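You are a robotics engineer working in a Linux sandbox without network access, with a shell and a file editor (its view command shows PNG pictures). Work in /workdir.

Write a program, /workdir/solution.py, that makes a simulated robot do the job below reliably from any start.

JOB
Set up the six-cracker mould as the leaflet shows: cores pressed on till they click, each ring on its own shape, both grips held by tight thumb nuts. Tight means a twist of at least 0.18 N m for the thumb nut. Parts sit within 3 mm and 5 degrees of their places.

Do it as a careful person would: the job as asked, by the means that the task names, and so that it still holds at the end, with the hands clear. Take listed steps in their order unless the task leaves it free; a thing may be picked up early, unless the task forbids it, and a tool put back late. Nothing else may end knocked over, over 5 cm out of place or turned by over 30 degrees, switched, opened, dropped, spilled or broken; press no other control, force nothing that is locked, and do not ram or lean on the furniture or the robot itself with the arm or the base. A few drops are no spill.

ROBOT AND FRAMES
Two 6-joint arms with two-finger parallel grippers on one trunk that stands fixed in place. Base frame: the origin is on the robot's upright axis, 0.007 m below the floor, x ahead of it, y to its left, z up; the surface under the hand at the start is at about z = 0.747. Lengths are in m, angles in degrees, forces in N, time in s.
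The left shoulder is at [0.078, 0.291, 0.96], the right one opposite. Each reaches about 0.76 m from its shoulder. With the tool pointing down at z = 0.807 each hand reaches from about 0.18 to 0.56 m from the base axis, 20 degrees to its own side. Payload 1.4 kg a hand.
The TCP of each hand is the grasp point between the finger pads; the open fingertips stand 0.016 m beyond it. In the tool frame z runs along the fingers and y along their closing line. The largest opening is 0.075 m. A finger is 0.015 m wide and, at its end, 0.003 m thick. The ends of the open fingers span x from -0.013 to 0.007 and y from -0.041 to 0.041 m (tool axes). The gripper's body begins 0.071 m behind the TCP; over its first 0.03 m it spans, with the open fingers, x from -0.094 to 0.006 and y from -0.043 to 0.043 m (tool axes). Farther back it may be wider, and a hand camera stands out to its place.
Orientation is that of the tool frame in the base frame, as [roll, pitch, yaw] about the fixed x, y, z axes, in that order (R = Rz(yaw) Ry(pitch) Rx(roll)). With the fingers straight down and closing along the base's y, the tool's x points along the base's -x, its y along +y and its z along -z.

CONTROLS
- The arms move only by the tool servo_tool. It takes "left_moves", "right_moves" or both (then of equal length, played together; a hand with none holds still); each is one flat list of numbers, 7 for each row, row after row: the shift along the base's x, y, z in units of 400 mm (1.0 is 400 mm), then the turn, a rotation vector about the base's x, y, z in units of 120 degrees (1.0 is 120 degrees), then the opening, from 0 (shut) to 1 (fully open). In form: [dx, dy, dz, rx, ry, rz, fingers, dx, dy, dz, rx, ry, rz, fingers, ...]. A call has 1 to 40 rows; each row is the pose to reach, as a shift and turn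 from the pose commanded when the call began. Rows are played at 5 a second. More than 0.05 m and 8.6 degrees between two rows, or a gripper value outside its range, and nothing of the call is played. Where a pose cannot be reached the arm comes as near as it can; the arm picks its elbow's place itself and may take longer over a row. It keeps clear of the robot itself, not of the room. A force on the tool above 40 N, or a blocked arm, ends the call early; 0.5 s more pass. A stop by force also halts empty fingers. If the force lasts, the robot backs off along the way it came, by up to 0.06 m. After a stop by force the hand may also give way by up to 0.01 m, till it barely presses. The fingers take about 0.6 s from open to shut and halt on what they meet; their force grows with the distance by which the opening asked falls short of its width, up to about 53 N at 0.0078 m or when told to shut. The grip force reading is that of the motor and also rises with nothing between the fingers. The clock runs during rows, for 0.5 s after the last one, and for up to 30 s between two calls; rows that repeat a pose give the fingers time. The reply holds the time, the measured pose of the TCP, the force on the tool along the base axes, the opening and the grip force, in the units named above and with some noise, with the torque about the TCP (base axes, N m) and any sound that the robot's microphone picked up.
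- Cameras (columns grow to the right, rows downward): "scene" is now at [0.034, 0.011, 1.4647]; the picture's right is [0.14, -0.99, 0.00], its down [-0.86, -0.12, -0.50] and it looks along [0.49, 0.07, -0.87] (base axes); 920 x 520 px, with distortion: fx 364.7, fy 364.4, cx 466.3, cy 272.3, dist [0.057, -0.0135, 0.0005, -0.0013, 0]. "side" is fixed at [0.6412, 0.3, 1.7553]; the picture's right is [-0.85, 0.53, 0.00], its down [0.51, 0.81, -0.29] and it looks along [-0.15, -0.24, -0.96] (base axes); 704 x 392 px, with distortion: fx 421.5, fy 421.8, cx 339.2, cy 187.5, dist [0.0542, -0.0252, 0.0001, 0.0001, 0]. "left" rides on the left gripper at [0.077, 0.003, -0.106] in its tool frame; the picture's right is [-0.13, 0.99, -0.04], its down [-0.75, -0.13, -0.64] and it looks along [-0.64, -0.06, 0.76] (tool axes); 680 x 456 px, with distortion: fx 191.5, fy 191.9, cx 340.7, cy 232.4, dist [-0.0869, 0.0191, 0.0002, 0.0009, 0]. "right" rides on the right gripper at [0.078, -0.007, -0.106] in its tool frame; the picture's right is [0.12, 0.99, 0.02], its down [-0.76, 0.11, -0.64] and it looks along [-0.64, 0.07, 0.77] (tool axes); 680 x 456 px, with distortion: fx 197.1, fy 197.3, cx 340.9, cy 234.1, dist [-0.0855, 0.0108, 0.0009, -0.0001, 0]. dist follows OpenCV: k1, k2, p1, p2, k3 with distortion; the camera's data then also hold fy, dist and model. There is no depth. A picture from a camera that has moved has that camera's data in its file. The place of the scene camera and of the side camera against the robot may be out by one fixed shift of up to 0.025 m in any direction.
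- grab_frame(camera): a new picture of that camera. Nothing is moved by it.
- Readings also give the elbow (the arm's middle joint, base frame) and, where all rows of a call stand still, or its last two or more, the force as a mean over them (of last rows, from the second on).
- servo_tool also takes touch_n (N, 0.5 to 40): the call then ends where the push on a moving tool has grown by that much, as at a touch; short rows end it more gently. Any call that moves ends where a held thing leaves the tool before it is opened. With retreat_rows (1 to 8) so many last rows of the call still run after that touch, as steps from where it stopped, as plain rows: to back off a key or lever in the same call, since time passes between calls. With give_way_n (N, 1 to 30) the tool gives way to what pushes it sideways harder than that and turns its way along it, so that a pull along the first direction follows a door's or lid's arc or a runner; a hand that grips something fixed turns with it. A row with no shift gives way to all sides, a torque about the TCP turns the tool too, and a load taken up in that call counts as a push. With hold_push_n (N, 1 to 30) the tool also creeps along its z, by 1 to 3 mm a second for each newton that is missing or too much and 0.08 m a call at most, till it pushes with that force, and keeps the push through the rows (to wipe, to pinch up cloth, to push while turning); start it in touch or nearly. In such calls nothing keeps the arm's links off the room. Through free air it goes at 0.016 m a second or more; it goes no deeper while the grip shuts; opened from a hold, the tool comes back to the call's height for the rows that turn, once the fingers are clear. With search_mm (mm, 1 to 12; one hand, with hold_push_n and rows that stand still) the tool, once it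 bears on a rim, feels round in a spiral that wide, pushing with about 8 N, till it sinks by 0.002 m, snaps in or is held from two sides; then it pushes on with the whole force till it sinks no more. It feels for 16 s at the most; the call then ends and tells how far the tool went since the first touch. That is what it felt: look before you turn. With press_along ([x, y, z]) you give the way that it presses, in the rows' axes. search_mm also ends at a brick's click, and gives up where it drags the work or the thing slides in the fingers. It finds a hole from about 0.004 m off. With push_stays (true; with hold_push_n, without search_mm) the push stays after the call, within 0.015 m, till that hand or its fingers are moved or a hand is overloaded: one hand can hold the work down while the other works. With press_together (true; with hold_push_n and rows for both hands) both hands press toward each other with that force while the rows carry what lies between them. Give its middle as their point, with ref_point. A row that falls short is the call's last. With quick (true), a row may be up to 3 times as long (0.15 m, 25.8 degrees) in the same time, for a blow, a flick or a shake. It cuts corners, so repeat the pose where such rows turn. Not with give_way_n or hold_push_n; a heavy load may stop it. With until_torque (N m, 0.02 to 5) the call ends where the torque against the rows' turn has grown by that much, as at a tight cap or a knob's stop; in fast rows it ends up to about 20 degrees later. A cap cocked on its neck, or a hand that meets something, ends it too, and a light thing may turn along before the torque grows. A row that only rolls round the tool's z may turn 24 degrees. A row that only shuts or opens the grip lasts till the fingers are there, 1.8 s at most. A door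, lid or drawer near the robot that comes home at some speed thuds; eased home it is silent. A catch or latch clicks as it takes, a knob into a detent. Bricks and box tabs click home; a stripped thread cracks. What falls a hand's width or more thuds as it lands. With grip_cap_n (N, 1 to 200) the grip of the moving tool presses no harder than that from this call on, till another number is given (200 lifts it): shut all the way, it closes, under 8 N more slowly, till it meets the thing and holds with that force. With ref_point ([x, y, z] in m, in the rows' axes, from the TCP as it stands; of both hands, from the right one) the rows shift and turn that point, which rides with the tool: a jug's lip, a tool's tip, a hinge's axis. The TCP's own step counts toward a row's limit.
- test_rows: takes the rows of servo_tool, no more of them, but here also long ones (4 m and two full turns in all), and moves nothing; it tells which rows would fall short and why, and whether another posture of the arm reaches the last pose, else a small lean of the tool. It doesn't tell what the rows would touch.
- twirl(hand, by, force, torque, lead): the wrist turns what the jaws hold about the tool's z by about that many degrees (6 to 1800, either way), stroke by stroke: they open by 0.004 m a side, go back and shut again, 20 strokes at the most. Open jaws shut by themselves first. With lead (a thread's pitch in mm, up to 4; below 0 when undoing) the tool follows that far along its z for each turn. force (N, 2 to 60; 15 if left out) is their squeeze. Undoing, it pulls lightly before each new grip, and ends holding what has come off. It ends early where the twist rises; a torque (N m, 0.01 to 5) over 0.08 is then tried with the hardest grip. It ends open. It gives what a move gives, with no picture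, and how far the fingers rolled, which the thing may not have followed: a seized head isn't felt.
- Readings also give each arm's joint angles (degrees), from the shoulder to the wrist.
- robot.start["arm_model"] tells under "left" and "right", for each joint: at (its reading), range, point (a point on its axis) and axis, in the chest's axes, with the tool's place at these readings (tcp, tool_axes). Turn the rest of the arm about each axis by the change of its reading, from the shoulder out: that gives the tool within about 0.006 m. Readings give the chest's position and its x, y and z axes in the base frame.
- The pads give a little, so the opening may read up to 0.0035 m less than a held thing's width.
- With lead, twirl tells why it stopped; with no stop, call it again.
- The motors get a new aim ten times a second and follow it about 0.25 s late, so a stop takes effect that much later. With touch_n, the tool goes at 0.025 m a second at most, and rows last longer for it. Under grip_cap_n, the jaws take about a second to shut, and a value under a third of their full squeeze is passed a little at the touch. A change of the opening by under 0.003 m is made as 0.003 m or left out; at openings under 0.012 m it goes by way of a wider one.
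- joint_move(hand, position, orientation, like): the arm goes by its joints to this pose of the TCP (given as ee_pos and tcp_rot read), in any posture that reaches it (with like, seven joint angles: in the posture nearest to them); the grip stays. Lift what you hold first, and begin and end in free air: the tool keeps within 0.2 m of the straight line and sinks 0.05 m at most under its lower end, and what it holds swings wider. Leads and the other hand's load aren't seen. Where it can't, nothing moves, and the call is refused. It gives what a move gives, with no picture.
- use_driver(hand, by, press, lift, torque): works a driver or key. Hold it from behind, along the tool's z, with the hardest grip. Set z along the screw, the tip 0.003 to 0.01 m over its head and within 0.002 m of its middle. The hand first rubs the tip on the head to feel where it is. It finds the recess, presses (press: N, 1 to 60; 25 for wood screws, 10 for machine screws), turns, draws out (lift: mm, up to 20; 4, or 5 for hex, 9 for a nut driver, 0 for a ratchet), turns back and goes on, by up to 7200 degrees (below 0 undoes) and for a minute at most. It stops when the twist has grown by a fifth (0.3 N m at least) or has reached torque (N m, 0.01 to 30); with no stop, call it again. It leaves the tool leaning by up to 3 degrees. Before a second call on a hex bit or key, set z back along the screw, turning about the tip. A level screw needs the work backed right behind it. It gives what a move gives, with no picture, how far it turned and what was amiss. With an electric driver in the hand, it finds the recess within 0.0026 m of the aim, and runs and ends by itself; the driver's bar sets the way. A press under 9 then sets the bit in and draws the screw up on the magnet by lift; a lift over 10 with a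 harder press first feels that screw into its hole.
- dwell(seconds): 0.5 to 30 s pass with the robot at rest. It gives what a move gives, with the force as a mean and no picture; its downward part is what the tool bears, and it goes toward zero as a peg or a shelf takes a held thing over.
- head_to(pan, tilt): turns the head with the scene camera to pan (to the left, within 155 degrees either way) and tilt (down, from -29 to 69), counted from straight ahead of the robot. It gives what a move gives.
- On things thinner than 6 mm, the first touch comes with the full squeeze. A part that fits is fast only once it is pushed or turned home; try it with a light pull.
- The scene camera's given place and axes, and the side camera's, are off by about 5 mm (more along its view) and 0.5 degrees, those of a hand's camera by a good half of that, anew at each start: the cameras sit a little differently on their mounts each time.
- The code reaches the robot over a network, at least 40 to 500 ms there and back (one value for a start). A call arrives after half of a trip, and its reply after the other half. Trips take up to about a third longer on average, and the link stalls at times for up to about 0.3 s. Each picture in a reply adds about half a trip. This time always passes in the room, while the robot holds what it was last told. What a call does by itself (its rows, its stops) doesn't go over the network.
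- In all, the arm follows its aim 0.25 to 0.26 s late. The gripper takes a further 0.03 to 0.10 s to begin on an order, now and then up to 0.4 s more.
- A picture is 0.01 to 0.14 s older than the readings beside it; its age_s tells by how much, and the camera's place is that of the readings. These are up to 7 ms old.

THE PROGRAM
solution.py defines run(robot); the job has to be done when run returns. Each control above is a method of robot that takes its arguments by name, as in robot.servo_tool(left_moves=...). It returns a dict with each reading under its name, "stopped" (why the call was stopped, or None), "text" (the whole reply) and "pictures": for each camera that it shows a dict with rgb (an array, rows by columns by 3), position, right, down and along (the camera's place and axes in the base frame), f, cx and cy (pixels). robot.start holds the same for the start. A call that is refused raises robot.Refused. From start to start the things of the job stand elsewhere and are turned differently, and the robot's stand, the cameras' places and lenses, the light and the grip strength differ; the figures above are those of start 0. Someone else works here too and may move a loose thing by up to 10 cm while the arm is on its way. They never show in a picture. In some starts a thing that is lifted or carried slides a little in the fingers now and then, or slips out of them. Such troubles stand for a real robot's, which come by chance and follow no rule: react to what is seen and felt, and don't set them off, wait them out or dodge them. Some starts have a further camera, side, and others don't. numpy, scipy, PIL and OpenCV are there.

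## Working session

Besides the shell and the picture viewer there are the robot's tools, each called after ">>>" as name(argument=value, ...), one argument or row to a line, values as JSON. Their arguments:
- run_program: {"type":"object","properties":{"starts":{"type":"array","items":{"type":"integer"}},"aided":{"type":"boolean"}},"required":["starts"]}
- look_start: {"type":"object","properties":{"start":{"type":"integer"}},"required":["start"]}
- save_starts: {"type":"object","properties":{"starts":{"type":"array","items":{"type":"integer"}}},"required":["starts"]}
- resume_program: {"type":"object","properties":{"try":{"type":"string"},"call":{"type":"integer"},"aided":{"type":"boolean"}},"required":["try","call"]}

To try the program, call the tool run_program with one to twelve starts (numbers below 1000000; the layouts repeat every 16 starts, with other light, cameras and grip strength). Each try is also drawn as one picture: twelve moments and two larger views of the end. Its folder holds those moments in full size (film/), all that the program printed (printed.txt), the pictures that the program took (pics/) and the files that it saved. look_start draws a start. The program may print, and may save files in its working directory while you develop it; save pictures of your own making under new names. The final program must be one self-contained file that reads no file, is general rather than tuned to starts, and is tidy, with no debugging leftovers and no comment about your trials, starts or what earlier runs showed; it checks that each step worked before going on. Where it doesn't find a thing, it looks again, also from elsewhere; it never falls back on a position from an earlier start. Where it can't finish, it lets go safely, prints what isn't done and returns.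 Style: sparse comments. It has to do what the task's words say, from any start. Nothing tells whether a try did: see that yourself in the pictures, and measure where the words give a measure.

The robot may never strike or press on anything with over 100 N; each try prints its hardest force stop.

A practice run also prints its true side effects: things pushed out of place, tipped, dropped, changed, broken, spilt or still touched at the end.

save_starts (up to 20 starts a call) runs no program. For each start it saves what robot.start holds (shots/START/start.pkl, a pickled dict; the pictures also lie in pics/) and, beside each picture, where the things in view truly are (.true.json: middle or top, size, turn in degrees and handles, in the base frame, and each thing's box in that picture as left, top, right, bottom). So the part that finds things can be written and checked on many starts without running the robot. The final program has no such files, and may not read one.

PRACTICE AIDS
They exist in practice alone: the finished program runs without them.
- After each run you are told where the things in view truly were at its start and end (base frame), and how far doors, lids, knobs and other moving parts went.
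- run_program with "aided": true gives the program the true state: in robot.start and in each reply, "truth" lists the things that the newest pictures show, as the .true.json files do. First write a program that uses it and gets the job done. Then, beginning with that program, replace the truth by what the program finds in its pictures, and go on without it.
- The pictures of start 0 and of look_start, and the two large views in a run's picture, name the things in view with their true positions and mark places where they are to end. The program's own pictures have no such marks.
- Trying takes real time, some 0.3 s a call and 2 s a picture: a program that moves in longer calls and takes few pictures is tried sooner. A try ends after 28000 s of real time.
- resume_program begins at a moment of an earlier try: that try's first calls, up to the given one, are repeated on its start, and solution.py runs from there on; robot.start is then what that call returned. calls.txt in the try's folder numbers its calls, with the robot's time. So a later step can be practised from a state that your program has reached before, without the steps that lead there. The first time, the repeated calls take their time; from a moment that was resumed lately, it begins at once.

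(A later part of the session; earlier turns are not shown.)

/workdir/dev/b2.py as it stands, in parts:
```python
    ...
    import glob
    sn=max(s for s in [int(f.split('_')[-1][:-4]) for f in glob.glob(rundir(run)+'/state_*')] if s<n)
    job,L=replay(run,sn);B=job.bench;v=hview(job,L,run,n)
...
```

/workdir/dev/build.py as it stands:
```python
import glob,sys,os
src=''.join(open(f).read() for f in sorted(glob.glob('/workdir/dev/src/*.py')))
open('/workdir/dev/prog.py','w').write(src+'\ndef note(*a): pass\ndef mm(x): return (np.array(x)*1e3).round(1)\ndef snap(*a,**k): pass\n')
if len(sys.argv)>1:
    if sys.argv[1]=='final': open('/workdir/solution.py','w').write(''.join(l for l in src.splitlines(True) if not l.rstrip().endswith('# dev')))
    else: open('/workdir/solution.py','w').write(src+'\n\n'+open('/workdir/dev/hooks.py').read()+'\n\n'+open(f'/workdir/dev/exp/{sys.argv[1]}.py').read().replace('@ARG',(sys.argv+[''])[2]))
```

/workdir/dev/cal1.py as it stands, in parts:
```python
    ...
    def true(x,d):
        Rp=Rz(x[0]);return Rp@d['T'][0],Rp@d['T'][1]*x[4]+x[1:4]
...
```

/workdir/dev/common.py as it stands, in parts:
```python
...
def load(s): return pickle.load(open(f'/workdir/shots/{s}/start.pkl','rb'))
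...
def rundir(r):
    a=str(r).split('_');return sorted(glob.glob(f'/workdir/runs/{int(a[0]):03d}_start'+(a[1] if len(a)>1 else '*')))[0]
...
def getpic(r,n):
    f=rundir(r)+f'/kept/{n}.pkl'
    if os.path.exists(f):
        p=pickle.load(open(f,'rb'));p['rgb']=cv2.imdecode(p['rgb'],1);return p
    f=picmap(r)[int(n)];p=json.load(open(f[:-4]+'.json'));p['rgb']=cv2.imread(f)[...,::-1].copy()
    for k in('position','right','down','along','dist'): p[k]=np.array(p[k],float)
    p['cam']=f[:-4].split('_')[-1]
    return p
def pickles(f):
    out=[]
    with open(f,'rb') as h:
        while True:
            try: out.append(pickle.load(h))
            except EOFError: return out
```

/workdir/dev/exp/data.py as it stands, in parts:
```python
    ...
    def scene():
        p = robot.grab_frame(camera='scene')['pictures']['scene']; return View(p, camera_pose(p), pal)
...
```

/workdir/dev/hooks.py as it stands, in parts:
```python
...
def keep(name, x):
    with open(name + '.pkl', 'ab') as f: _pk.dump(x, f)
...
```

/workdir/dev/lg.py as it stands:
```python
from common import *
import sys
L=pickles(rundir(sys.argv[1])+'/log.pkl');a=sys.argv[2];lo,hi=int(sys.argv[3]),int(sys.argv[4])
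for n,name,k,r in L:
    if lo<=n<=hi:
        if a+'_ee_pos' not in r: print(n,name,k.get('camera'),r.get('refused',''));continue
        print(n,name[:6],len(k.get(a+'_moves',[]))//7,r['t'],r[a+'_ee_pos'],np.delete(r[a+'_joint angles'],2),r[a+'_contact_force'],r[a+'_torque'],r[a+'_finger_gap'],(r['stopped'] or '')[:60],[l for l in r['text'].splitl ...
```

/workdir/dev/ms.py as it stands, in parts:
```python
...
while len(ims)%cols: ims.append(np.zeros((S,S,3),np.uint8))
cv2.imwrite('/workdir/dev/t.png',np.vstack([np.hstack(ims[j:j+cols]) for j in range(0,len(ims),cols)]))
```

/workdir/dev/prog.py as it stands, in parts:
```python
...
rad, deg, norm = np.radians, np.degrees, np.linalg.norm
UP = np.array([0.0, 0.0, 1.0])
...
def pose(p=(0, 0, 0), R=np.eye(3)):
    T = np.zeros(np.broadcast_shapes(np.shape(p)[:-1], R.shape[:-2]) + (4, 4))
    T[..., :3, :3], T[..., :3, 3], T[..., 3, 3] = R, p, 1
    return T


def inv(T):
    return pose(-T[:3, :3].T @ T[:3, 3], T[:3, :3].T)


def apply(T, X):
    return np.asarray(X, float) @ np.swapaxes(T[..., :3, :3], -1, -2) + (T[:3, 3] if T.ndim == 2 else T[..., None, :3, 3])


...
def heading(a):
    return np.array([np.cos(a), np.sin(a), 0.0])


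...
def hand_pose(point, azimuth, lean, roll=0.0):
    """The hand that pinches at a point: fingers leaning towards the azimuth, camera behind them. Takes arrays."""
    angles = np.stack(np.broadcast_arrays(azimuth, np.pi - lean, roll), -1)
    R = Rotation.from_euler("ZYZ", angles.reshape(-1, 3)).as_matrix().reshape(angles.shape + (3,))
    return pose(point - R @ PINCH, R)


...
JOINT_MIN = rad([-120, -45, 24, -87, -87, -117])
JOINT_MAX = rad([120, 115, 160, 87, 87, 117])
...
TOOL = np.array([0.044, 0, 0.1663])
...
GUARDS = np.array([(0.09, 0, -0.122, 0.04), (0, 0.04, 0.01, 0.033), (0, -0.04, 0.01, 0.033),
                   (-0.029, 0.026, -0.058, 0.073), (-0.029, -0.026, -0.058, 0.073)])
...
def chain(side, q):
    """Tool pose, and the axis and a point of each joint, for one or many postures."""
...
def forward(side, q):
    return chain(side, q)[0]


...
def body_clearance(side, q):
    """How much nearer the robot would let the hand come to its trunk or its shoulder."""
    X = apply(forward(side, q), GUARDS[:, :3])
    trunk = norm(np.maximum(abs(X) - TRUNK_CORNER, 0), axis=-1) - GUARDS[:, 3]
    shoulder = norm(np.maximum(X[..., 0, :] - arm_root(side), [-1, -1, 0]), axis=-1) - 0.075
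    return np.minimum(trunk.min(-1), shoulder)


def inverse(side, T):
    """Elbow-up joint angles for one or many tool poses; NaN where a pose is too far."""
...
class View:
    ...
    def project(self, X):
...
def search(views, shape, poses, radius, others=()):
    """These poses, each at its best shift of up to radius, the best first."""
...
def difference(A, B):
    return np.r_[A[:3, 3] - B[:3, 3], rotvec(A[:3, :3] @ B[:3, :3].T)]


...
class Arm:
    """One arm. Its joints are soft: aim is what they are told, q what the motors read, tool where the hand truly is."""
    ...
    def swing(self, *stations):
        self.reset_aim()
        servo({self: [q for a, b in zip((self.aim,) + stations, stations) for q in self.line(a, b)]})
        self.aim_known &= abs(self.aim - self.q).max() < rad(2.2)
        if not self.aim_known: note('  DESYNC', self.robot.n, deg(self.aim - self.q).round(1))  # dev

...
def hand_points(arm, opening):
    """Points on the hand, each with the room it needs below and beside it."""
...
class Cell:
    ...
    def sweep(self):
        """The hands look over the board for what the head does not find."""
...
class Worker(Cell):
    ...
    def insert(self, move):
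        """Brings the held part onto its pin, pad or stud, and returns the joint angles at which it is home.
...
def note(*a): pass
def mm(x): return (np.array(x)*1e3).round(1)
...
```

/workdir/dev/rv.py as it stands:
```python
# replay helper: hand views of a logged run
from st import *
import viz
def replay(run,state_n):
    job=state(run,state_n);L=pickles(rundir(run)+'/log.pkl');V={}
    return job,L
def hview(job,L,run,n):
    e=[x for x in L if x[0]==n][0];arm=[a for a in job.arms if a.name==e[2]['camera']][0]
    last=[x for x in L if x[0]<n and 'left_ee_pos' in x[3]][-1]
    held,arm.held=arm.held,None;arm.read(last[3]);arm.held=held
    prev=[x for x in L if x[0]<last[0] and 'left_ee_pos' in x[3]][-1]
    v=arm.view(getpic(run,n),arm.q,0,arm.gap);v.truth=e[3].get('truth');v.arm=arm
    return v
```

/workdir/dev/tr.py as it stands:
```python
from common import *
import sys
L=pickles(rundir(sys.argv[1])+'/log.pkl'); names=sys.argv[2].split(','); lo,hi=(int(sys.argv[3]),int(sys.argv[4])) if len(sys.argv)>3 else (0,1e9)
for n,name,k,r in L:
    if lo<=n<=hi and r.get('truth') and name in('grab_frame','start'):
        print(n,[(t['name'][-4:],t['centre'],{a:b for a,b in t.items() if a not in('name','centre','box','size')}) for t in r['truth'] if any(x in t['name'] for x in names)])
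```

```bash
cd /workdir && cat dev/st.py; python3 - <<'EOF'
import sys; sys.path.insert(0,'dev')
from common import *
L=pickles(rundir('31_2')+'/log.pkl')
for n,name,k,r in L:
    if n in(298,305): print(n,len(k['left_moves'])//7,r['text'][:700]);print()
import glob
for run in ('31_11','31_12','31_1','31_5'):
    print(run, [l[:200] for l in open(rundir(run)+'/notes.txt') if 'out of reach' in l or 'fell short' in l or 'blocked' in l])
EOF
python3 - <<'EOF'
import json,glob,collections
for s in range(16):
    d=json.load(open(glob.glob(f'/workdir/shots/{s}/pics/*scene.true.json')[0])); d=d if isinstance(d,list) else d.get('things',d)
    print(s,[(t['name'][-4:],t['centre'],t['tilt']) for t in d if any(k in t['name'] for k in('nut','round r','square r')) and t['tilt']>5])
EOF
```

```text
import sys; sys.path.insert(0,'/workdir/dev')
import types
src=open('/workdir/dev/prog.py').read()+'\n'+open('/workdir/dev/hooks.py').read()
exec(compile(src,'prog','exec'),globals())
from common import rundir,pickles,getpic
class Dummy:
    Refused=Exception
def state(run,n):
    job=restore(Dummy(),rundir(run).split("/")[-1]+f"/state_{n}.pkl");refresh(job);return job
298 12 t: 457.4
left_ee_pos: [0.2251, 0.3966, 0.843]
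left_tcp_rot: [-176.1, 11.1, -119.0]
left_contact_force: [-0.3, -0.6, -2.2]
left_torque: [-0.01, -0.01, 0.02]
left_finger_gap: 0.0745
left_gripper_force: 0.0
left_joint angles: [-34.9, -11.9, 0.0, 147.2, 33.0, 91.3, 25.6]
left_elbow: [0.032, 0.2801, 1.2181]
right_ee_pos: [0.353, -0.3052, 1.1233]
right_tcp_rot: [179.8, 39.5, 178.8]
right_contact_force: [-0.2, 0.6, 0.3]
right_torque: [0.01, 0.01, -0.03]
right_finger_gap: 0.075
right_gripper_force: 0.0
right_joint angles: [-1.1, -14.7, 0.0, 89.7, 65.5, 89.8, 0.1]
right_elbow: [0.013, -0.2991, 1.215]
left joints allow a turn about the tool's z of: [160.0, -50.0]
chest position: [0.0, 0.0, 0.9599]
che

305 12 t: 469.0
left_ee_pos: [0.2187, 0.3899, 0.8335]
left_tcp_rot: [-176.2, 10.5, -118.1]
left_contact_force: [-0.4, 1.7, 1.0]
left_torque: [-0.01, 0.04, -0.01]
left_finger_gap: 0.0745
left_gripper_force: 0.0
left_joint angles: [-34.5, -12.1, 0.0, 149.8, 31.2, 91.4, 26.9]
left_elbow: [0.0309, 0.28, 1.2181]
left hand out of reach, approached as far as the arm can: row 12 (row 12: the arm would meet the robot's body; short by 0.01 m and 1.0 degrees)
right_ee_pos: [0.353, -0.3052, 1.1233]
right_tcp_rot: [179.8, 39.5, 178.8]
right_contact_force: [0.2, -0.3, 0.3]
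right_torque: [-0.02, -0.03, 0.0]
right_finger_gap: 0.075
right_gripper_force: 0.0
right_joint angles: [-1.1, -14.7, 0.0, 89.7, 65.5, 89.8, 0

31_11 ["TROUBLE 310 a pose is out of reach ['advance', 'deliver', 'put_in', 'insert', 'land', 'solve']\n"]
31_12 ["TROUBLE 371 a pose is out of reach ['advance', 'deliver', 'put_in', 'insert', 'land', 'solve']\n"]
31_1 []
31_5 []
0 [('ring', [0.702, 0.274, 0.761], 11)]
1 []
2 []
3 []
4 [('ring', [0.439, -0.221, 0.764], 16), ('ring', [0.589, -0.201, 0.765], 14)]
5 []
6 []
7 []
8 [(' nut', [0.427, 0.056, 0.754], 42)]
9 []
10 []
11 [('ring', [0.67, 0.436, 0.758], 12)]
12 []
13 [('ring', [0.697, -0.03, 0.762], 11)]
14 [('ring', [0.748, 0.341, 0.747], 11), ('ring', [0.789, -0.125, 0.75], 13)]
15 []
```

```bash
cd /workdir && cat dev/b4.py; cat > dev/k2.py <<'EOF'
from st import *
np.set_printoptions(precision=3,suppress=True)
for q in ([-34.5,-12.1,149.8,31.2,1.4,26.9],[-34.9,-11.9,147.2,33,1.3,25.6]):
    q=rad(q);T,ax,pts=chain(-1,q)
    print(body_clearance(-1,q),T[:3,3]);print(apply(T,GUARDS[:,:3]));print(np.array(pts[2:5]))
d=np.load('/workdir/dev/body.npz');print({k:d[k].shape for k in d})
EOF
python3 dev/k2.py; ls dev/exp; cat dev/exp/body.py 2>/dev/null
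```

```text
from st import *
Z=np.load('/workdir/dev/body.npz');good,bad=Z['good'],Z['bad']
good=good[norm(good[:,:2,3]-[.06,.3],axis=1)<.34]
def P(T,p): return T[:,:3,:3]@np.array(p)+T[:,:3,3]
def box(X,c): return norm(np.maximum(X-c,0),axis=1)+np.minimum((X-c).max(1),0)
def seg(X,a,b):
    t=np.clip(((X-a)*(b-a)).sum(-1)/((b-a)**2).sum(-1),0,1);return norm(X-a-t[:,None]*(b-a),axis=1)
def feats(T,x):
    c=np.array([.14,x[0],x[1]]);out=[]
    for k in range(3):
        X=P(T,[x[2+3*k],0,x[3+3*k]]);r=x[4+3*k]
        out+=[box(X,c)-r,seg(X,np.array([.06,.3,.8]),np.array([.06,.3,x[12]]))-r-x[11]]
    return np.array(out)
def res(x):
    g=feats(good,x).min(0);b=feats(bad,x).min(0)
    return np.r_[np.minimum(g-.002,0),np.maximum(b+.002,0),(x-x0)*.01]
x0=np.array([.41,.84,.077,-.106,.04,-.01,-.02,.05,-.04,-.08,.06,.05,1.0])
x=least_squares(res,x0,loss='soft_l1',f_scale=.002).x;print(x)
g=feats(good,x);b=feats(bad,x)
print('good min',np.percentile(g.min(0),[0,.1,.5,1,2]),'bad',np.percentile(b.min(0),[5,25,50,75,90,95,99,100]),np.bincount(b.argmin(0)))
for T in bad[b.min(0)>.006][:6]: print(deg(inverse(-1,T)).round(),mm(T[:3,3]),mm(feats(T[None],x)[:,0]))
0.017948528392241044 [0.219 0.39  0.834]
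[[0.159 0.296 0.937]
 [0.185 0.41  0.821]
 [0.255 0.372 0.826]
 [0.201 0.42  0.894]
 [0.247 0.395 0.897]]
[[0.031 0.28  1.218]
 [0.203 0.399 1.077]
 [0.215 0.407 1.005]]
0.025945927044197542 [0.225 0.396 0.843]
[[0.163 0.303 0.945]
 [0.192 0.418 0.83 ]
 [0.261 0.378 0.836]
 [0.207 0.426 0.903]
 [0.252 0.401 0.907]]
[[0.032 0.28  1.218]
 [0.208 0.403 1.086]
 [0.22  0.412 1.014]]
{'good': (9838, 4, 4), 'bad': (356, 4, 4)}
base.txt
body.py
core1.py
core2.py
data.py
drag1.py
drag2.py
full.py
hand.py
nut1.py
settle.py
def run(robot):
    import re
    arms = [Arm(robot, 'left'), Arm(robot, 'right')]; rng = np.random.default_rng(int(_os.getcwd().split('start')[-1]))
    arm = arms[0]; arms[1].swing(np.r_[-0.6, rad([-15, 90, 65, 0, 0])])
    arm.swing(inverse(-1, hand_pose(np.array([.42, .3, .86]), 0, 0.1)))
    start = forward(-1, arm.aim)
    for i in range(260):
        b, az, lean, z = rng.uniform(-1.1, 1.3), rng.uniform(-1.9, 1.9), rng.uniform(-.6, .9), rng.choice([.755, .78, .82, .87])
        rs = np.arange(.40, .12, -.01); Ts = hand_pose(arm.root * [1, 1, 0] + z * UP + rs[:, None] * heading(b), b + az, lean)
        ok = arm.spare(Ts) > 0
        if not ok[:6].all(): continue
        n = len(ok) if ok.all() else ok.argmin()
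        rows = [float(x) for T in Ts[:n] for d in [difference(T, start)] for x in (*d[:3] / .4, *deg(d[3:]) / 120, 1)]
        try: r = robot.test_rows(left_moves=rows)
        except robot.Refused as e: note(e); continue
        keep('body', (b, az, lean, z, rs[:n], Ts[:n], r['text']))
        if i < 4: print(r['text'][:300])
```

```bash
cd /workdir && cp -r dev/src dev/src_v4 && cat dev/b3.py | head -30; cat > dev/exp/body2.py <<'EOF'
def run(robot):
    start_no = int(_os.getcwd().split('start')[-1])
    arms = [Arm(robot, 'left'), Arm(robot, 'right')]; rng = np.random.default_rng(start_no // 2)
    arm = arms[0]; arms[1].swing(np.r_[-0.6, rad([-15, 90, 65, 0, 0])])
    arm.opening = 0.075 if start_no % 2 else 0.033
    arm.swing(inverse(-1, hand_pose(np.array([.36, .36, .90]), 0, 0.1)))
    start = forward(-1, arm.aim); done = 0
    while done < 330:
        b, az, lean, z = rng.uniform(-0.6, 1.3), rng.uniform(-2.0, 2.0), rng.uniform(-.7, .9), rng.choice([.755, .765, .79, .82])
        rs = np.arange(.32, .10, -.006); Ts = hand_pose(arm.root * [1, 1, 0] + z * UP + rs[:, None] * heading(b), b + az, lean)
        q = inverse(-1, Ts); ok = np.nan_to_num(np.minimum(q - JOINT_MIN, JOINT_MAX - q).min(-1), nan=-1) > 0
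        if not ok[:14].all(): continue
        n = len(ok) if ok.all() else ok.argmin()
        rows = [float(x) for T in Ts[:n] for d in [difference(T, start)] for x in (*d[:3] / .4, *deg(d[3:]) / 120, arm.opening / .075)]
        done += 1
        try: r = robot.test_rows(left_moves=rows)
        except robot.Refused as e: note(e); continue
        keep('body', (b, az, lean, z, rs[:n], Ts[:n], r['text']))
EOF
python3 dev/build.py body2
```

```text
from st import *
import re
D=pickles(rundir('30_0')+'/body.pkl')+pickles(rundir('30_18')+'/body.pkl')
good=[];bad=[];rows=[]
for b,az,lean,z,rs,Ts,text in D:
    m=re.search(r'\(row (\d+): (.*?); short by ([\d.]+)',text)
    if m and 'body' in m[2]:
        i=int(m[1])-1
        if i>0: good+=list(Ts[:i]);bad.append(Ts[i]);rows.append((deg(b),deg(az),deg(lean),z,rs[i]))
    elif not m: good+=list(Ts)
    else: print(m[2])
good=np.array(good);bad=np.array(bad);print(len(D),len(good),len(bad))
np.savez('/workdir/dev/body.npz',good=good,bad=bad)
pts={'tip':(0,0,.015),'cam':(.077,0,-.106),'horn':(-.094,0,-.085),'wrist':-TOOL}
ims=[]
for nm,p in pts.items():
    im=np.full((500,370,3),255,np.uint8)
    def px(X): return (int((X[0])*1000),int((0.55-X[1])*1000))
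    cv2.rectangle(im,px((0,.36)),px((.125,0)),(0,0,0));cv2.circle(im,px((.06,.3)),4,(0,0,0))
    for T in good: cv2.circle(im,px(apply(T,p)),1,(0,200,0),-1)
    for T in bad: cv2.circle(im,px(apply(T,p)),2,(0,0,255),-1)
    cv2.putText(im,nm,(5,20),0,.6,(0,0,0));ims.append(im)
for nm,p in pts.items():
    im=np.full((500,370,3),255,np.uint8)
    def px(X): return (int((X[0])*1000),int((1.15-X[2])*1000))
    cv2.rectangle(im,px((0,0,.895)),px((.125,0,.795)),(0,0,0))
    for T in good:
        if apply(T,p)[1]<.36: cv2.circle(im,px(apply(T,p)),1,(0,200,0),-1)
    for T in bad:
        if apply(T,p)[1]<.36: cv2.circle(im,px(apply(T,p)),2,(0,0,255),-1)
```

>>> run_program(
  starts=[0,1],
  aided=true,
)

```text
start 0: the program ran to its end; ended at 44 s after 334 calls; force stops 0; side effects: none; picture: runs/032_start0/film.png
truly, at the start (base frame, m): round ring middle [0.702, 0.274, 0.761], turned -53.0 degrees; six-sided ring middle [0.529, 0.263, 0.765], turned -44.0 degrees; square ring middle [0.452, 0.314, 0.765], turned -28.0 degrees; round ring middle [0.447, -0.223, 0.765], turned -37.0 degrees; six-sided ring middle [0.354, -0.178, 0.765], turned 37.0 degrees; square ring middle [0.57, -0.22, 0.765], turned -106.0 degrees; wooden grip middle [0.429, 0.158, 0.765], turned 63.0 degrees; wooden grip middle [0.37, -0.025, 0.765], turned 86.0 degrees; mould core middle [0.393, 0.211, 0.764], turned 46.0 degrees; mould core middle [0.292, 0.14, 0.755], turned -129.0 degrees; mould core middle [0.332, 0.107, 0.768], turned 144.0 degrees; mould core middle [0.322, 0.064, 0.764], turned 60.0 degrees; mould core middle [0.316, -0.01, 0.764], turned 74.0 degrees; mould core middle [0.319, -0.083, 0.764], turned -97.0 degrees; thumb nut middle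 [0.322, 0.266, 0.754], turned -180.0 degrees; thumb nut middle [0.277, -0.143, 0.763], turned 152.0 degrees
truly, at the end (base frame, m): round ring middle [0.702, 0.274, 0.761], turned -53.0 degrees; six-sided ring middle [0.529, 0.263, 0.765], turned -44.0 degrees; square ring middle [0.452, 0.314, 0.765], turned -28.0 degrees; round ring middle [0.447, -0.223, 0.765], turned -37.0 degrees; six-sided ring middle [0.354, -0.178, 0.765], turned 37.0 degrees; square ring middle [0.57, -0.22, 0.765], turned -106.0 degrees; wooden grip middle [0.429, 0.158, 0.765], turned 63.0 degrees; wooden grip middle [0.37, -0.025, 0.765], turned 86.0 degrees; mould core middle [0.393, 0.211, 0.764], turned 46.0 degrees; mould core middle [0.292, 0.14, 0.755], turned -129.0 degrees; mould core middle [0.332, 0.107, 0.768], turned 144.0 degrees; mould core middle [0.322, 0.064, 0.764], turned 60.0 degrees; mould core middle [0.316, -0.01, 0.764], turned 74.0 degrees; mould core middle [0.319, -0.083, 0.764], turned -97.0 degrees; thumb nut middle [0.322, 0.266, 0.754], turned -180.0 degrees; thumb nut middle [0.277, -0.143, 0.763], turned 152.0 degrees

start 1: the program ran to its end; ended at 35 s after 334 calls; force stops 0; side effects: none; picture: runs/032_start1/film.png
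truly, at the start (base frame, m): round ring middle [0.526, 0.242, 0.753], turned 144.0 degrees; six-sided ring middle [0.602, 0.247, 0.753], turned 103.0 degrees; square ring middle [0.754, -0.163, 0.753], turned -113.0 degrees; round ring middle [0.638, -0.179, 0.753], turned 85.0 degrees; six-sided ring middle [0.547, -0.166, 0.753], turned 167.0 degrees; square ring middle [0.727, 0.33, 0.753], turned -179.0 degrees; wooden grip middle [0.519, 0.128, 0.753], turned 96.0 degrees; wooden grip middle [0.513, -0.037, 0.753], turned -83.0 degrees; mould core middle [0.395, 0.223, 0.752], turned 2.0 degrees; mould core middle [0.412, 0.114, 0.752], turned -27.0 degrees; mould core middle [0.433, 0.028, 0.756], turned -123.0 degrees; mould core middle [0.436, -0.013, 0.752], turned 5.0 degrees; mould core middle [0.45, -0.063, 0.752], turned 12.0 degrees; mould core middle [0.478, -0.143, 0.752], turned -82.0 degrees; thumb nut middle [0.427, 0.263, 0.75], turned -147.0 degrees; thumb nut middle [0.519, -0.226, 0.75], turned -138.0 degrees
truly, at the end (base frame, m): round ring middle [0.526, 0.242, 0.753], turned 144.0 degrees; six-sided ring middle [0.602, 0.247, 0.753], turned 103.0 degrees; square ring middle [0.754, -0.163, 0.753], turned -113.0 degrees; round ring middle [0.638, -0.179, 0.753], turned 85.0 degrees; six-sided ring middle [0.547, -0.166, 0.753], turned 167.0 degrees; square ring middle [0.727, 0.33, 0.753], turned -179.0 degrees; wooden grip middle [0.519, 0.128, 0.753], turned 96.0 degrees; wooden grip middle [0.513, -0.037, 0.753], turned -83.0 degrees; mould core middle [0.395, 0.223, 0.752], turned 2.0 degrees; mould core middle [0.412, 0.114, 0.752], turned -27.0 degrees; mould core middle [0.433, 0.028, 0.756], turned -123.0 degrees; mould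 core middle [0.436, -0.013, 0.752], turned 5.0 degrees; mould core middle [0.45, -0.063, 0.752], turned 12.0 degrees; mould core middle [0.478, -0.143, 0.752], turned -82.0 degrees; thumb nut middle [0.427, 0.263, 0.75], turned -147.0 degrees; thumb nut middle [0.519, -0.226, 0.75], turned -138.0 degrees
```

```bash
cd /workdir && cat > dev/b5.py <<'EOF'
from st import *
import re
def load(runs):
    good=[];bad=[];first=[]
    for run in runs:
      for b,az,lean,z,rs,Ts,text in pickles(rundir(run)+'/body.pkl'):
        m=re.search(r'\(row (\d+): (.*?); short by ([\d.]+)',text)
        if m and 'body' in m[2]:
            i=int(m[1])-1;first.append(i)
            if i>0: good+=list(Ts[:i]);bad.append(Ts[i])
        elif not m: good+=list(Ts);first.append(len(Ts))
        else: first.append(-1)
    return np.array(good),np.array(bad),np.array(first)
g0,b0,f0=load(['32_0']);g1,b1,f1=load(['32_1'])
print(len(g0),len(b0),len(g1),len(b1),np.unique(f0-f1,return_counts=True))
np.savez('/workdir/dev/body2.npz',g0=g0,b0=b0,g1=g1,b1=b1)
for g,b in((g0,b0),(g1,b1)):
    print('good',mm(np.percentile(body_clearance(-1,inverse(-1,g)),[0,.5,1,2,5])),'bad',mm(np.percentile(body_clearance(-1,inverse(-1,b)),[5,25,50,75,90,95,99,100])))
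pts={'tipL':(0,.04,.01),'tipR':(0,-.04,.01),'cam':(.09,0,-.122),'wrist':-TOOL}
ims=[]
for g,b in((g1,b1),):
  for nm,p in pts.items():
    im=np.full((600,400,3),255,np.uint8)
    def px(X): return (int((X[0])*1500),int((0.55-X[1])*1500))
    cv2.rectangle(im,px((0,.402)),px((.135,0)),(0,0,0));cv2.circle(im,px((.06,.3)),112,(0,0,0))
    for T in g: cv2.circle(im,px(apply(T,p)),1,(0,200,0),-1)
    for T in b: cv2.circle(im,px(apply(T,p)),2,(0,0,255) if body_clearance(-1,inverse(-1,T))>0 else (255,0,0),-1)
    cv2.putText(im,nm,(5,20),0,.6,(0,0,0));ims.append(im)
cv2.imwrite('/workdir/dev/t.png',np.hstack(ims))
c=body_clearance(-1,inverse(-1,b1))
for T in b1[np.argsort(-c)[:14]]: print(deg(inverse(-1,T)).round(),mm(T[:3,3]),mm(apply(T,pts['cam'])),mm(body_clearance(-1,inverse(-1,T))))
EOF
python3 dev/b5.py
```

```text
8350 266 7757 293 (array([-4, -3, -2, -1,  0,  1,  2,  3,  4,  5]), array([ 2,  4,  7,  7, 84, 33, 41, 92, 57,  3]))
good [-29.  -18.8 -15.7 -11.6  -3.8] bad [-26.4 -19.1 -13.1  -5.2   2.2   5.6   9.7  14.1]
good [-23.2  -9.3  -4.9  -0.3   6. ] bad [-17.1  -6.9  -1.1   4.7   8.9  11.6  17.2  21.4]
[ 31.   3. 148.  29.   0. -99.] [265.7 228.9 798. ] [323.4 297.1 920.5] 21.4
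[  28.   11.  146.   28.  -12. -110.] [255.8 203.4 773. ] [340.  282.1 871.5] 19.0
[ -65.   18.  140.   29.  -14. -113.] [164.1 518.9 763. ] [ 83.3 606.2 857. ] 18.8
[-26.   1. 151.  28.  -2.  98.] [261.3 341.5 798. ] [308.  269.7 923.1] 17.0
[-47.  20. 148.  15. -23.  83.] [275.  377.4 771.9] [297.4 351.4 919.6] 14.9
[-25.  21. 139.  33.  33. 114.] [232.1 443.9 762.1] [334.8 343.1 809.6] 14.5
[ 57.  31. 129.  31.  23. -62.] [271.1 158.6 771.8] [286.5 183.3 920.6] 14.1
[-37.  35. 129.  37.  24. -48.] [155.5 496.9 771.3] [142.8 500.4 922.3] 13.9
[-36.  -4. 155.  11.  14.  37.] [225.8 438.7 797.8] [191.4 312.8 874.9] 13.7
[-45.   1. 144.  39.  38.  96.] [156.1 494.5 826.9] [267.9 400.2 866.9] 13.6
[ 53.  20. 136.  40.  30. -61.] [267.3 216.9 826.1] [270.8 223.3 977.5] 13.3
[-70.  11. 136.  42. -15.  59.] [202.2 457.8 827.3] [233.7 419.9 970.7] 13.0
[-42.   7. 145.  29.  -5.  85.] [258.7 402.8 797.9] [306.8 339.  926.7] 12.8
[-23.   6. 153.  21.   2.  95.] [255.8 340.  773. ] [298.9 256.3 891.9] 12.3
```

View /workdir/dev/t.png

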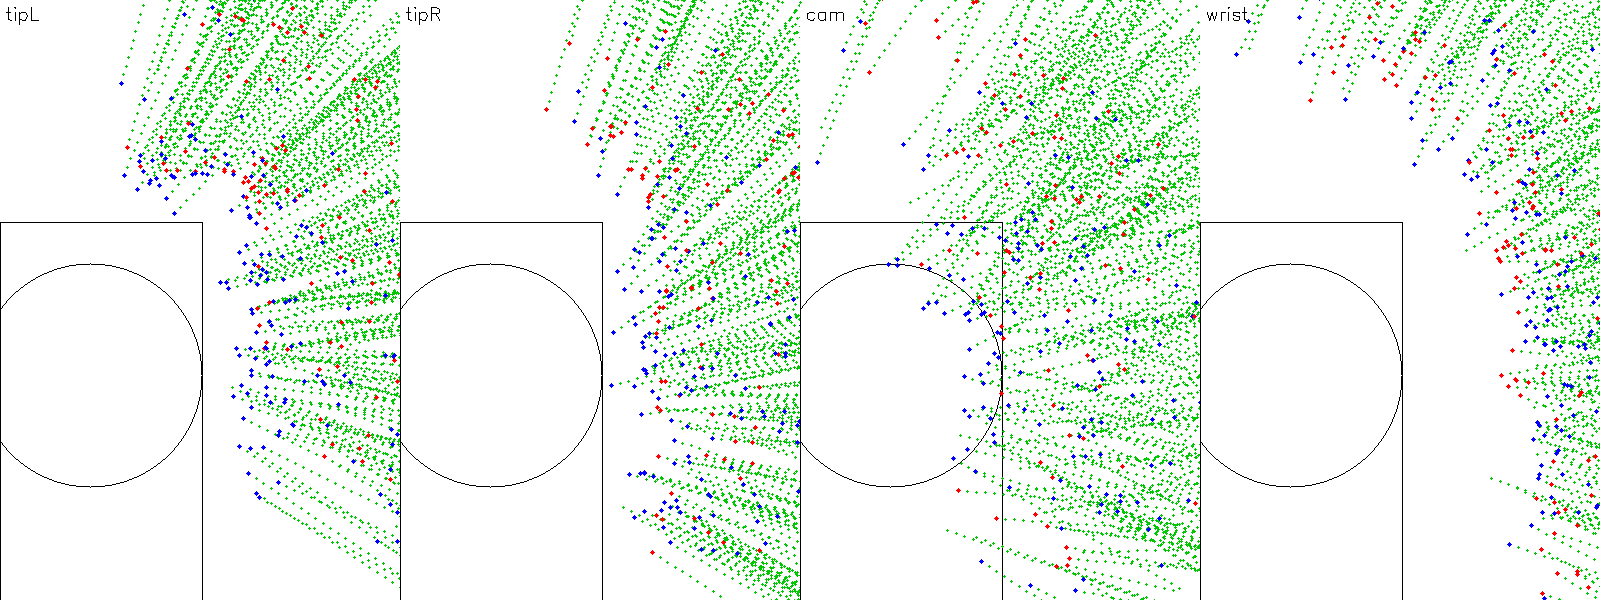

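```bash
cd /workdir && cat > dev/b6.py <<'EOF'
from st import *
np.set_printoptions(precision=3,suppress=True)
Z=np.load('/workdir/dev/body2.npz');Y=np.load('/workdir/dev/body.npz')
og=Y['good'];og=og[body_clearance(-1,inverse(-1,og))<.05]
near=lambda g:g[body_clearance(-1,inverse(-1,g))<.045]
extra=forward(-1,rad([[-34.5,-12.1,150.5,30.5,1.4,26.9]]*3))
sets=[(near(Z['g0']),Z['b0'],.033),(np.vstack([near(Z['g1']),og]),np.vstack([Z['b1'],Y['bad'],extra]),.075)]
def feats(T,x,w):
    c=x[:3];B=x[6:].reshape(-1,4).copy();B[1:3,1]+=w/2
    B=np.vstack([B,B*[1,-1,1,1]]);X=apply(T,B[:,:3])
    box=norm(np.maximum(abs(X)-c,0),axis=-1)+np.minimum((abs(X)-c).max(-1),0)-B[:,3]
    cyl=np.hypot(np.maximum(norm(X[...,:2]-[.06,.3],axis=-1)-x[3],0),np.maximum(X[...,2]-x[4],0))-B[:,3]
    return np.c_[box,cyl]
def res(x):
    return np.concatenate([np.r_[np.minimum(feats(g,x,w).min(1)-.001,0),2*np.maximum(feats(b,x,w).min(1)+.001,0)] for g,b,w in sets]+[(x-x0)*.02])
best=None;rng=np.random.default_rng(0)
for it in range(8):
    x0=np.array([.135,.402,.834,.04,1.0,0, .09,0,-.122,.04, 0,.002,.01,.033, -.07,.02,-.07,.035, -.01,.03,-.07,.05])
    r=least_squares(res,x0+np.r_[np.zeros(6),rng.normal(0,.008,16)]*(it>0),loss='soft_l1',f_scale=.002,max_nfev=40)
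    print(r.cost)
    if best is None or r.cost<best.cost: best=r
x=best.x;print(x[:6]);print(x[6:].reshape(-1,4))
for g,b,w in sets:
    G,B=feats(g,x,w),feats(b,x,w)
    print('good',mm(np.percentile(G.min(1),[0,.1,.5,1,2])),'bad',mm(np.percentile(B.min(1),[5,25,50,75,90,95,99,100])),np.bincount(B.argmin(1),minlength=16).reshape(2,2,4).sum(1).ravel())
    for T in b[np.argsort(-B.min(1))[:5]]: print(deg(inverse(-1,T)).round(),mm(T[:3,3]),mm(feats(T[None],x,w).min()))
print(feats(extra,x,.075).min(1))
EOF
time python3 dev/b6.py
```

```text
0.006032056149656682
0.0060296049114911335
0.006248873225726405
0.0060297123757441515
0.006242759071461654
0.006022851907261399
0.00602923525310864
0.006022745303778273
[ 0.152  0.422  0.871  0.049  1.023 -0.   ]
[[ 0.084  0.007 -0.137  0.019]
 [-0.008  0.004 -0.027  0.031]
 [-0.071 -0.002 -0.08   0.041]
 [-0.011  0.029 -0.088  0.028]]
good [-13.3  -9.9  -6.9  -5.2  -3.2] bad [-12.1  -7.2  -4.8  -1.5   1.9   3.5   7.3  11.8] [ 23 150  41  36  16   0   0   0]
[-11.   3. 143.  45.  -2.  10.] [195.9 311.6 827.7] 11.8
[ -5.  23. 133.  56.  -7.  11.] [179.2 282.2 826.2] 10.5
[  0.  35. 130.  53. -11.  13.] [173.3 258.6 795.5] 7.3
[-61.  32. 124.  53.  -5.  10.] [161.8 434.1 796.6] 7.3
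[ -5.   5. 148.  34.  -2.  14.] [195.8 295.6 797.8] 6.6
good [-20.4 -12.   -7.5  -5.3  -3.4] bad [-13.2  -7.8  -3.8   0.    4.    6.5  10.7  13.7] [ 65 412  92  17  47  10   6   3]
[-36.  29. 142.  19.  33. -71.] [148.5 517.1 771.1] 13.7
[ 17.  -2. 144.  41.  -1.  15.] [200.2 242.9 827.9] 13.5
[ 38. -23. 160.  23.  13.  30.] [208.3 201.6 827.7] 12.2
[-37.  23. 141.  26.  27. -69.] [151.4 510.  786.5] 11.8
[-65.  10. 147.  24. -45. -90.] [228.8 462.3 796.4] 11.7
[-0.002 -0.002 -0.002]
real	0m48.666s
user	1m4.308s
sys	0m1.609s
```

```bash
cd /workdir && cat > dev/b7.py <<'EOF'
from st import *
np.set_printoptions(precision=3,suppress=True)
Z=np.load('/workdir/dev/body2.npz');Y=np.load('/workdir/dev/body.npz')
near=lambda g:g[norm(g[:,:2,3]-[.06,.3],axis=1)<.28]
extra=forward(-1,rad([[-34.5,-12.1,150.5,30.5,1.4,26.9]]*3))
sets=[(near(Z['g0']),Z['b0'],.033),(np.vstack([near(Z['g1']),near(Y['good'])]),np.vstack([Z['b1'],Y['bad'],extra]),.075)]
class A: mount=pose([.077,.003,-.106])
D=[(apply(g,P[:,:3]),apply(b,P[:,:3]),P,b) for g,b,w in sets for P in [hand_points(A,w)]]
def feats(X,x,P):
    box=norm(np.maximum(abs(X)-x[:3],0),axis=-1)+np.minimum((abs(X)-x[:3]).max(-1),0)-x[3]-P[:,4]
    cyl=np.hypot(np.maximum(norm(X[...,:2]-[.06,.3],axis=-1)-x[4],0),np.maximum(X[...,2]-x[5],0))-x[3]-P[:,4]
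    return np.c_[box.min(1),cyl.min(1)]
def res(x):
    return np.concatenate([np.r_[np.minimum(feats(g,x,P).min(1)-.001,0),2*np.maximum(feats(b,x,P).min(1)+.001,0)] for g,b,P,_ in D]+[(x-x0)*.02])
x0=np.array([.135,.402,.86,.03,.035,1.0])
r=least_squares(res,x0,loss='soft_l1',f_scale=.002,max_nfev=25);x=r.x;print(r.cost,x)
for g,b,P,Ts in D:
    G,B=feats(g,x,P),feats(b,x,P)
    print('good',mm(np.percentile(G.min(1),[0,.1,.5,1,2])),'bad',mm(np.percentile(B.min(1),[5,25,50,75,90,95,99,100])),np.bincount(B.argmin(1)))
    for i in np.argsort(-B.min(1))[:6]: print(deg(inverse(-1,Ts[i])).round(),mm(Ts[i][:3,3]),mm(B[i]))
print(B[-1])
EOF
time python3 dev/b7.py
```

```text
0.009569081739472397 [ 0.177  0.446  0.864 -0.017  0.093  1.001]
good [-19.2 -14.9  -9.   -6.1  -3. ] bad [-14.2  -7.2  -3.   -0.1   3.    7.8  14.2  16.4] [253  13]
[ 48.  21. 139.  20.  43.  89.] [293.4 163.3 771.5] [ 16.4 131.3]
[ 22.   1. 151.   8.  23.  48.] [298.7 241.6 797.5] [15.7 83.4]
[ -5.   6. 154.   2.  10.  26.] [286.4 329.5 772.8] [15.2 42.8]
[ 27.  -9. 158.  10.  42.  60.] [291.4 277.8 826.2] [13.7 63.8]
[-28.  12. 151.  -4.   3.   8.] [281.7 419.8 762.8] [13.6 49.5]
[ 15.   6. 153.   5.  18.  48.] [285.  261.  772.7] [13.3 73. ]
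good [-25.8 -15.   -5.9  -3.3  -1.7] bad [-11.2  -5.7  -1.7   0.9   9.5   9.7  14.9  16.4] [551 101]
[ 48.  21. 139.  20.  43.  89.] [293.4 163.3 771.5] [ 16.4 117.3]
[ 28.   5. 150.  12.  29.  66.] [287.3 228.7 787.4] [16.2 83.5]
[ 22.   1. 151.   8.  23.  48.] [298.7 241.6 797.5] [15.7 83.4]
[ -5.   6. 154.   2.  10.  26.] [286.4 329.5 772.8] [15.2 42.8]
[-94.   2. 135.  61. -11.  30.] [103.  435.6 877.1] [15.  28.4]
[-42.   4. 133.  60.  14. -38.] [124.2 448.4 877.1] [15.  41.1]
[0.005 0.011]
real	0m43.201s
user	0m39.174s
sys	0m4.928s
```

```bash
cd /workdir && ls runs/031_start2/snaps | grep -E 'sweep' | head; cat > dev/k3.py <<'EOF'
from rv import *
import glob
ns=[int(f.split('_')[-2]) for f in sorted(glob.glob(rundir('31_2')+'/snaps/*sweep.jpg'))][:6]
st=min(int(f.split('_')[-1][:-4]) for f in glob.glob(rundir('31_2')+'/state_*'))
job,L=replay('31_2',st);ims=[]
for n in ns:
    v=hview(job,L,'31_2',n);im=v.rgb[...,::-1].astype(np.uint8).copy()
    cv2.circle(im,tuple(v.project(np.array([.167,.471,.753])).astype(int)),15,(0,255,0),1);ims.append(cv2.resize(im,(510,342)))
p=getpic('31_2',st-1)['rgb'][...,::-1]
cv2.imwrite('/workdir/dev/t.png',np.vstack([np.hstack(ims[:3]),np.hstack(ims[3:]),np.pad(p,((0,0),(0,1530-920),(0,0)))]))
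print(job.bench.board_half,apply(inv(job.bench.board),[.167,.471,.753]),job.bench.k)
EOF
python3 dev/k3.py
```

```text
0000_34_sweep.jpgTraceback (most recent call last):
  File "/workdir/dev/k3.py", line 10, in <module>
    cv2.imwrite('/workdir/dev/t.png',np.vstack([np.hstack(ims[:3]),np.hstack(ims[3:]),np.pad(p,((0,0),(0,1530-920),(0,0)))]))
                                                                   ~~~~~~~~~^^^^^^^^^
    return _nx.concatenate(arrs, 1, dtype=dtype, casting=casting)
           ~~~~~~~~~~~~~~~^^^^^^^^^^^^^^^^^^^^^^^^^^^^^^^^^^^^^^^
ValueError: need at least one array to concatenate
```

View /workdir/dev/t.png

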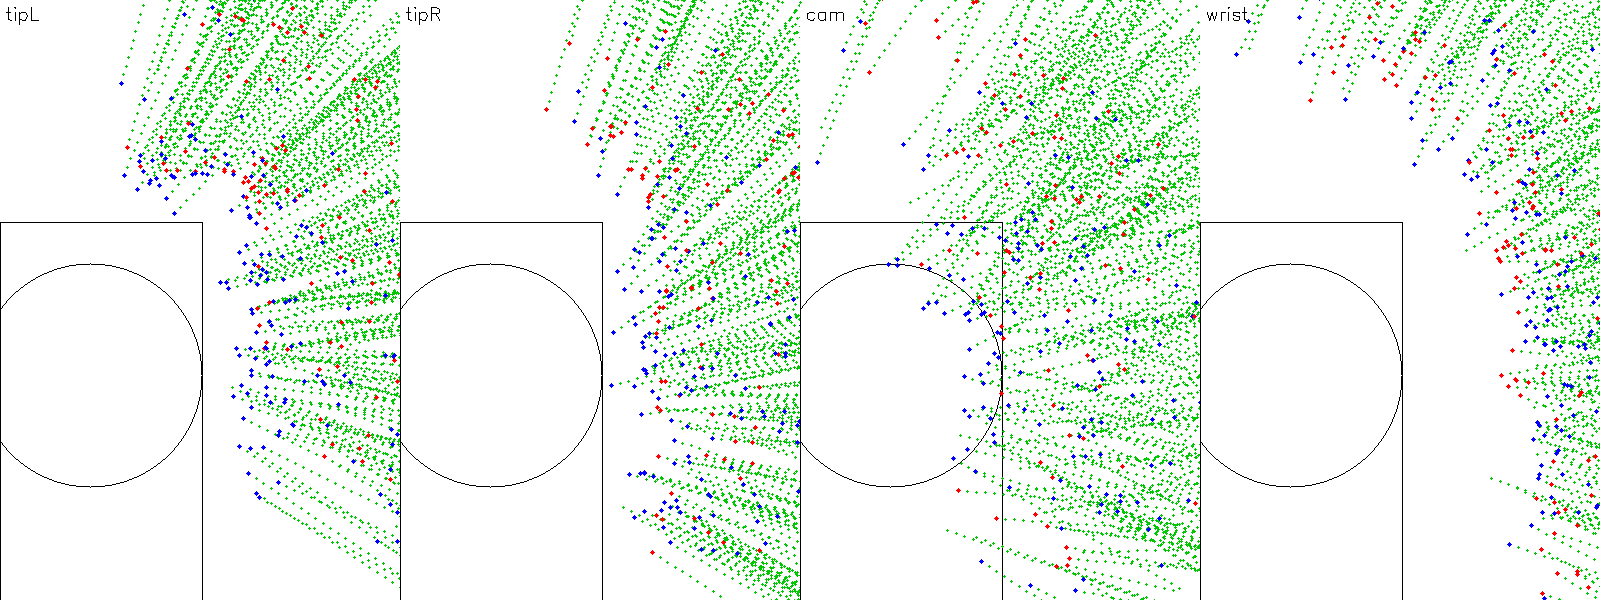

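```bash
cd /workdir && grep -l -E 'left the tool|slipped' runs/0[23]*/notes.txt; grep -B9 -A7 -E 'left the tool|slipped' runs/031_start12/notes.txt | cut -c1-220; python3 - <<'EOF'
import sys,re,glob; sys.path.insert(0,'dev')
for f in sorted(glob.glob('runs/0[23]*/notes.txt')):
    mv=''
    for l in open(f):
        if l.startswith('MOVE'): mv=l[:22]
        if l.startswith('  held'):
            v=[float(x) for x in re.findall(r'-?\d+\.\d*',l)]
            if len(v)>=7 and (max(map(abs,v[:3]))>3 or abs(v[4])>5) and v[6]>.3: print(f[5:-10],mv,l.strip())
EOF
```

```text
runs/031_start12/notes.txt
MOVE 946 grip [ 488.1 -182.3  755.7] tilt 0 cost inf False
MOVE 946 grip [515.2 -17.3 755.9] tilt 0 cost inf False
MOVE 946 nut [ 443.8 -329.9  753.5] tilt 0 cost 1.5 ('right', 20, -11, 'None', [443.1, -328.6, 764.7], 0, 20)
  align 1 [0. 3. 0.]
  locate nut [-0. -0.  0.] tilt 0 merit 0.99
  locate nut [ 1.3 -0.3 -1.9] tilt 0 merit 0.84
  landed [-3.2  0.6  1.2] opening 44.7
  locate nut [-0.9 -0.   1.2] tilt 0 merit 0.86
  landed [-0.4 -0.1 -0.7] opening 44.7
TROUBLE 955 stopped in row 5 (right hand): the held thing left the tool; the commanded pose is now the measured one ['advance', 'deliver', 'take', 'rise', 'servo']
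plate [-0.   0.   0.   0.  -0.  -1.5] 0.83
STATE 964 6 6 0 0
MOVE 964 grip [515.2 -17.2 755.9] tilt 0 cost inf False
MOVE 964 grip [ 488.1 -182.3  755.7] tilt 0 cost inf False
  locate grip [ 0.5  0.1 -0.1] tilt 0 merit 0.79
plate [-0.  -0.1  0.   0.  -0.   1.1] 0.82
STATE 969 6 6 0 0
031_start12 MOVE 511 green [638.7  held [1.4 0.  3.5] [-0.   1.3 -0.1] merit 0.80 gap -1.1
031_start4 MOVE 530 yellow [472.4 held [ 3.4 -0.   0.5] [0.1 0.4 0. ] merit 0.65 gap -1.6
031_start6 MOVE 371 pink [ 652.7  held [-0.  -0.  -4.7] [-0.1  2.2  0. ] merit 0.39 gap -0.8
```

```bash
cd /workdir && python3 dev/lg.py 31_12 right 952 963; python3 dev/tr.py 31_12 nut 952 964; grep -c '^MOVE.*(' runs/0[23]*/notes.txt; for s in 1 2 4 5 6 8 11 12; do echo $s $(python3 - <<EOF
import sys; sys.path.insert(0,'dev')
from common import *
L=pickles(rundir('31_$s')+'/log.pkl')
print([(n,l) for n,name,k,r in L for l in r.get('text','').splitlines() if l.startswith('heard') and 'snap' not in l])
EOF
); done
```

```text
952 servo_ 7 1385.8 [0.4268, -0.3285, 0.7612] [ -3.5  32.9 115.5  15.5  95.   11.7] [1.9, -1.4, 2.8] [0.1, 0.06, 0.04] 0.0448  []
953 grab_frame right 
954 servo_ 3 1387.3 [0.4269, -0.3289, 0.7607] [ -3.5  32.9 115.8  15.1  95.3  12. ] [0.8, -0.7, 1.9] [0.01, 0.06, 0.02] 0.0234  []
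955 servo_ 5 1389.2 [0.424, -0.3311, 0.8016] [ -5.2  27.7 112.2  25.4  91.6   8.9] [0.5, 0.5, -2.0] [-0.05, -0.05, -0.04] 0.0 stopped in row 5 (right hand): the held thing left the tool; []
956 dwell 0 1390.2 [0.4239, -0.3309, 0.8015] [ -5.2  27.7 112.2  25.5  91.7   8.9] [0.2, -0.1, 0.4] [0.02, 0.01, 0.0] 0.0  []
957 dwell 0 1391.2 [0.4239, -0.3309, 0.8015] [ -5.2  27.7 112.2  25.5  91.7   8.9] [0.9, 0.5, 0.2] [-0.01, -0.04, -0.01] 0.0  []
958 joint_ 0 1392.0 [0.4239, -0.3308, 0.8015] [ -5.2  27.7 112.2  25.4  91.7   8.9] [0.6, 0.5, 0.0] [-0.01, 0.01, -0.01] 0.0  []
959 servo_ 2 1393.0 [0.4239, -0.3308, 0.8015] [ -5.2  27.7 112.2  25.4  91.7   8.9] [0.8, 1.1, 0.4] [0.01, 0.0, 0.04] 0.0  []
960 servo_ 3 1394.4 [0.4239, -0.3307, 0.8015] [ -5.1  27.7 112.2  25.5  91.7   8.9] [0.4, -0.1, 0.6] [0.01, -0.01, -0.02] 0.0211  []
961 servo_ 4 1395.7 [0.4209, -0.3309, 0.8369] [ -6.2  23.2 109.5  32.9  88.8   6.6] [-2.4, 1.0, -1.9] [-0.04, -0.03, -0.01] 0.0211  []
962 servo_ 10 1398.3 [0.3464, -0.367, 1.1241] [-13.3 -14.5  89.4  65.5  89.7  -0.2] [0.3, 1.1, -1.9] [0.03, -0.03, -0.04] 0.0211  []
963 grab_frame scene 
953 [(' nut', [0.44, 0.137, 0.753], {'yaw': -105.0, 'tilt': 0, 'foot_top_z': [0.746, 0.761]}), (' nut', [0.427, -0.33, 0.753], {'yaw': 74.0, 'tilt': 0, 'foot_top_z': [0.746, 0.761]})]
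963 [(' nut', [0.44, 0.137, 0.753], {'yaw': -105.0, 'tilt': 0, 'foot_top_z': [0.746, 0.761]}), (' nut', [0.404, -0.356, 0.753], {'yaw': -150.0, 'tilt': 180, 'foot_top_z': [0.746, 0.761]})]
runs/020_start0/notes.txt:0
runs/021_start21/notes.txt:0
runs/022_start21/notes.txt:0
runs/023_start21/notes.txt:0
runs/024_start21/notes.txt:0
runs/025_start21/notes.txt:0
runs/026_start0/notes.txt:0
runs/027_start0/notes.txt:17
runs/029_start0/notes.txt:23
runs/029_start13/notes.txt:20
runs/029_start16/notes.txt:11
runs/029_start18/notes.txt:14
runs/029_start19/notes.txt:11
runs/029_start20/notes.txt:4
runs/029_start21/notes.txt:7
runs/029_start29/notes.txt:4
runs/031_start1/notes.txt:11
runs/031_start11/notes.txt:68
runs/031_start12/notes.txt:66
runs/031_start2/notes.txt:10
runs/031_start4/notes.txt:27
runs/031_start5/notes.txt:13
runs/031_start6/notes.txt:76
runs/031_start8/notes.txt:27
1 []
2 []
4 []
5 []
6 []
8 []
11 []
12 []
```

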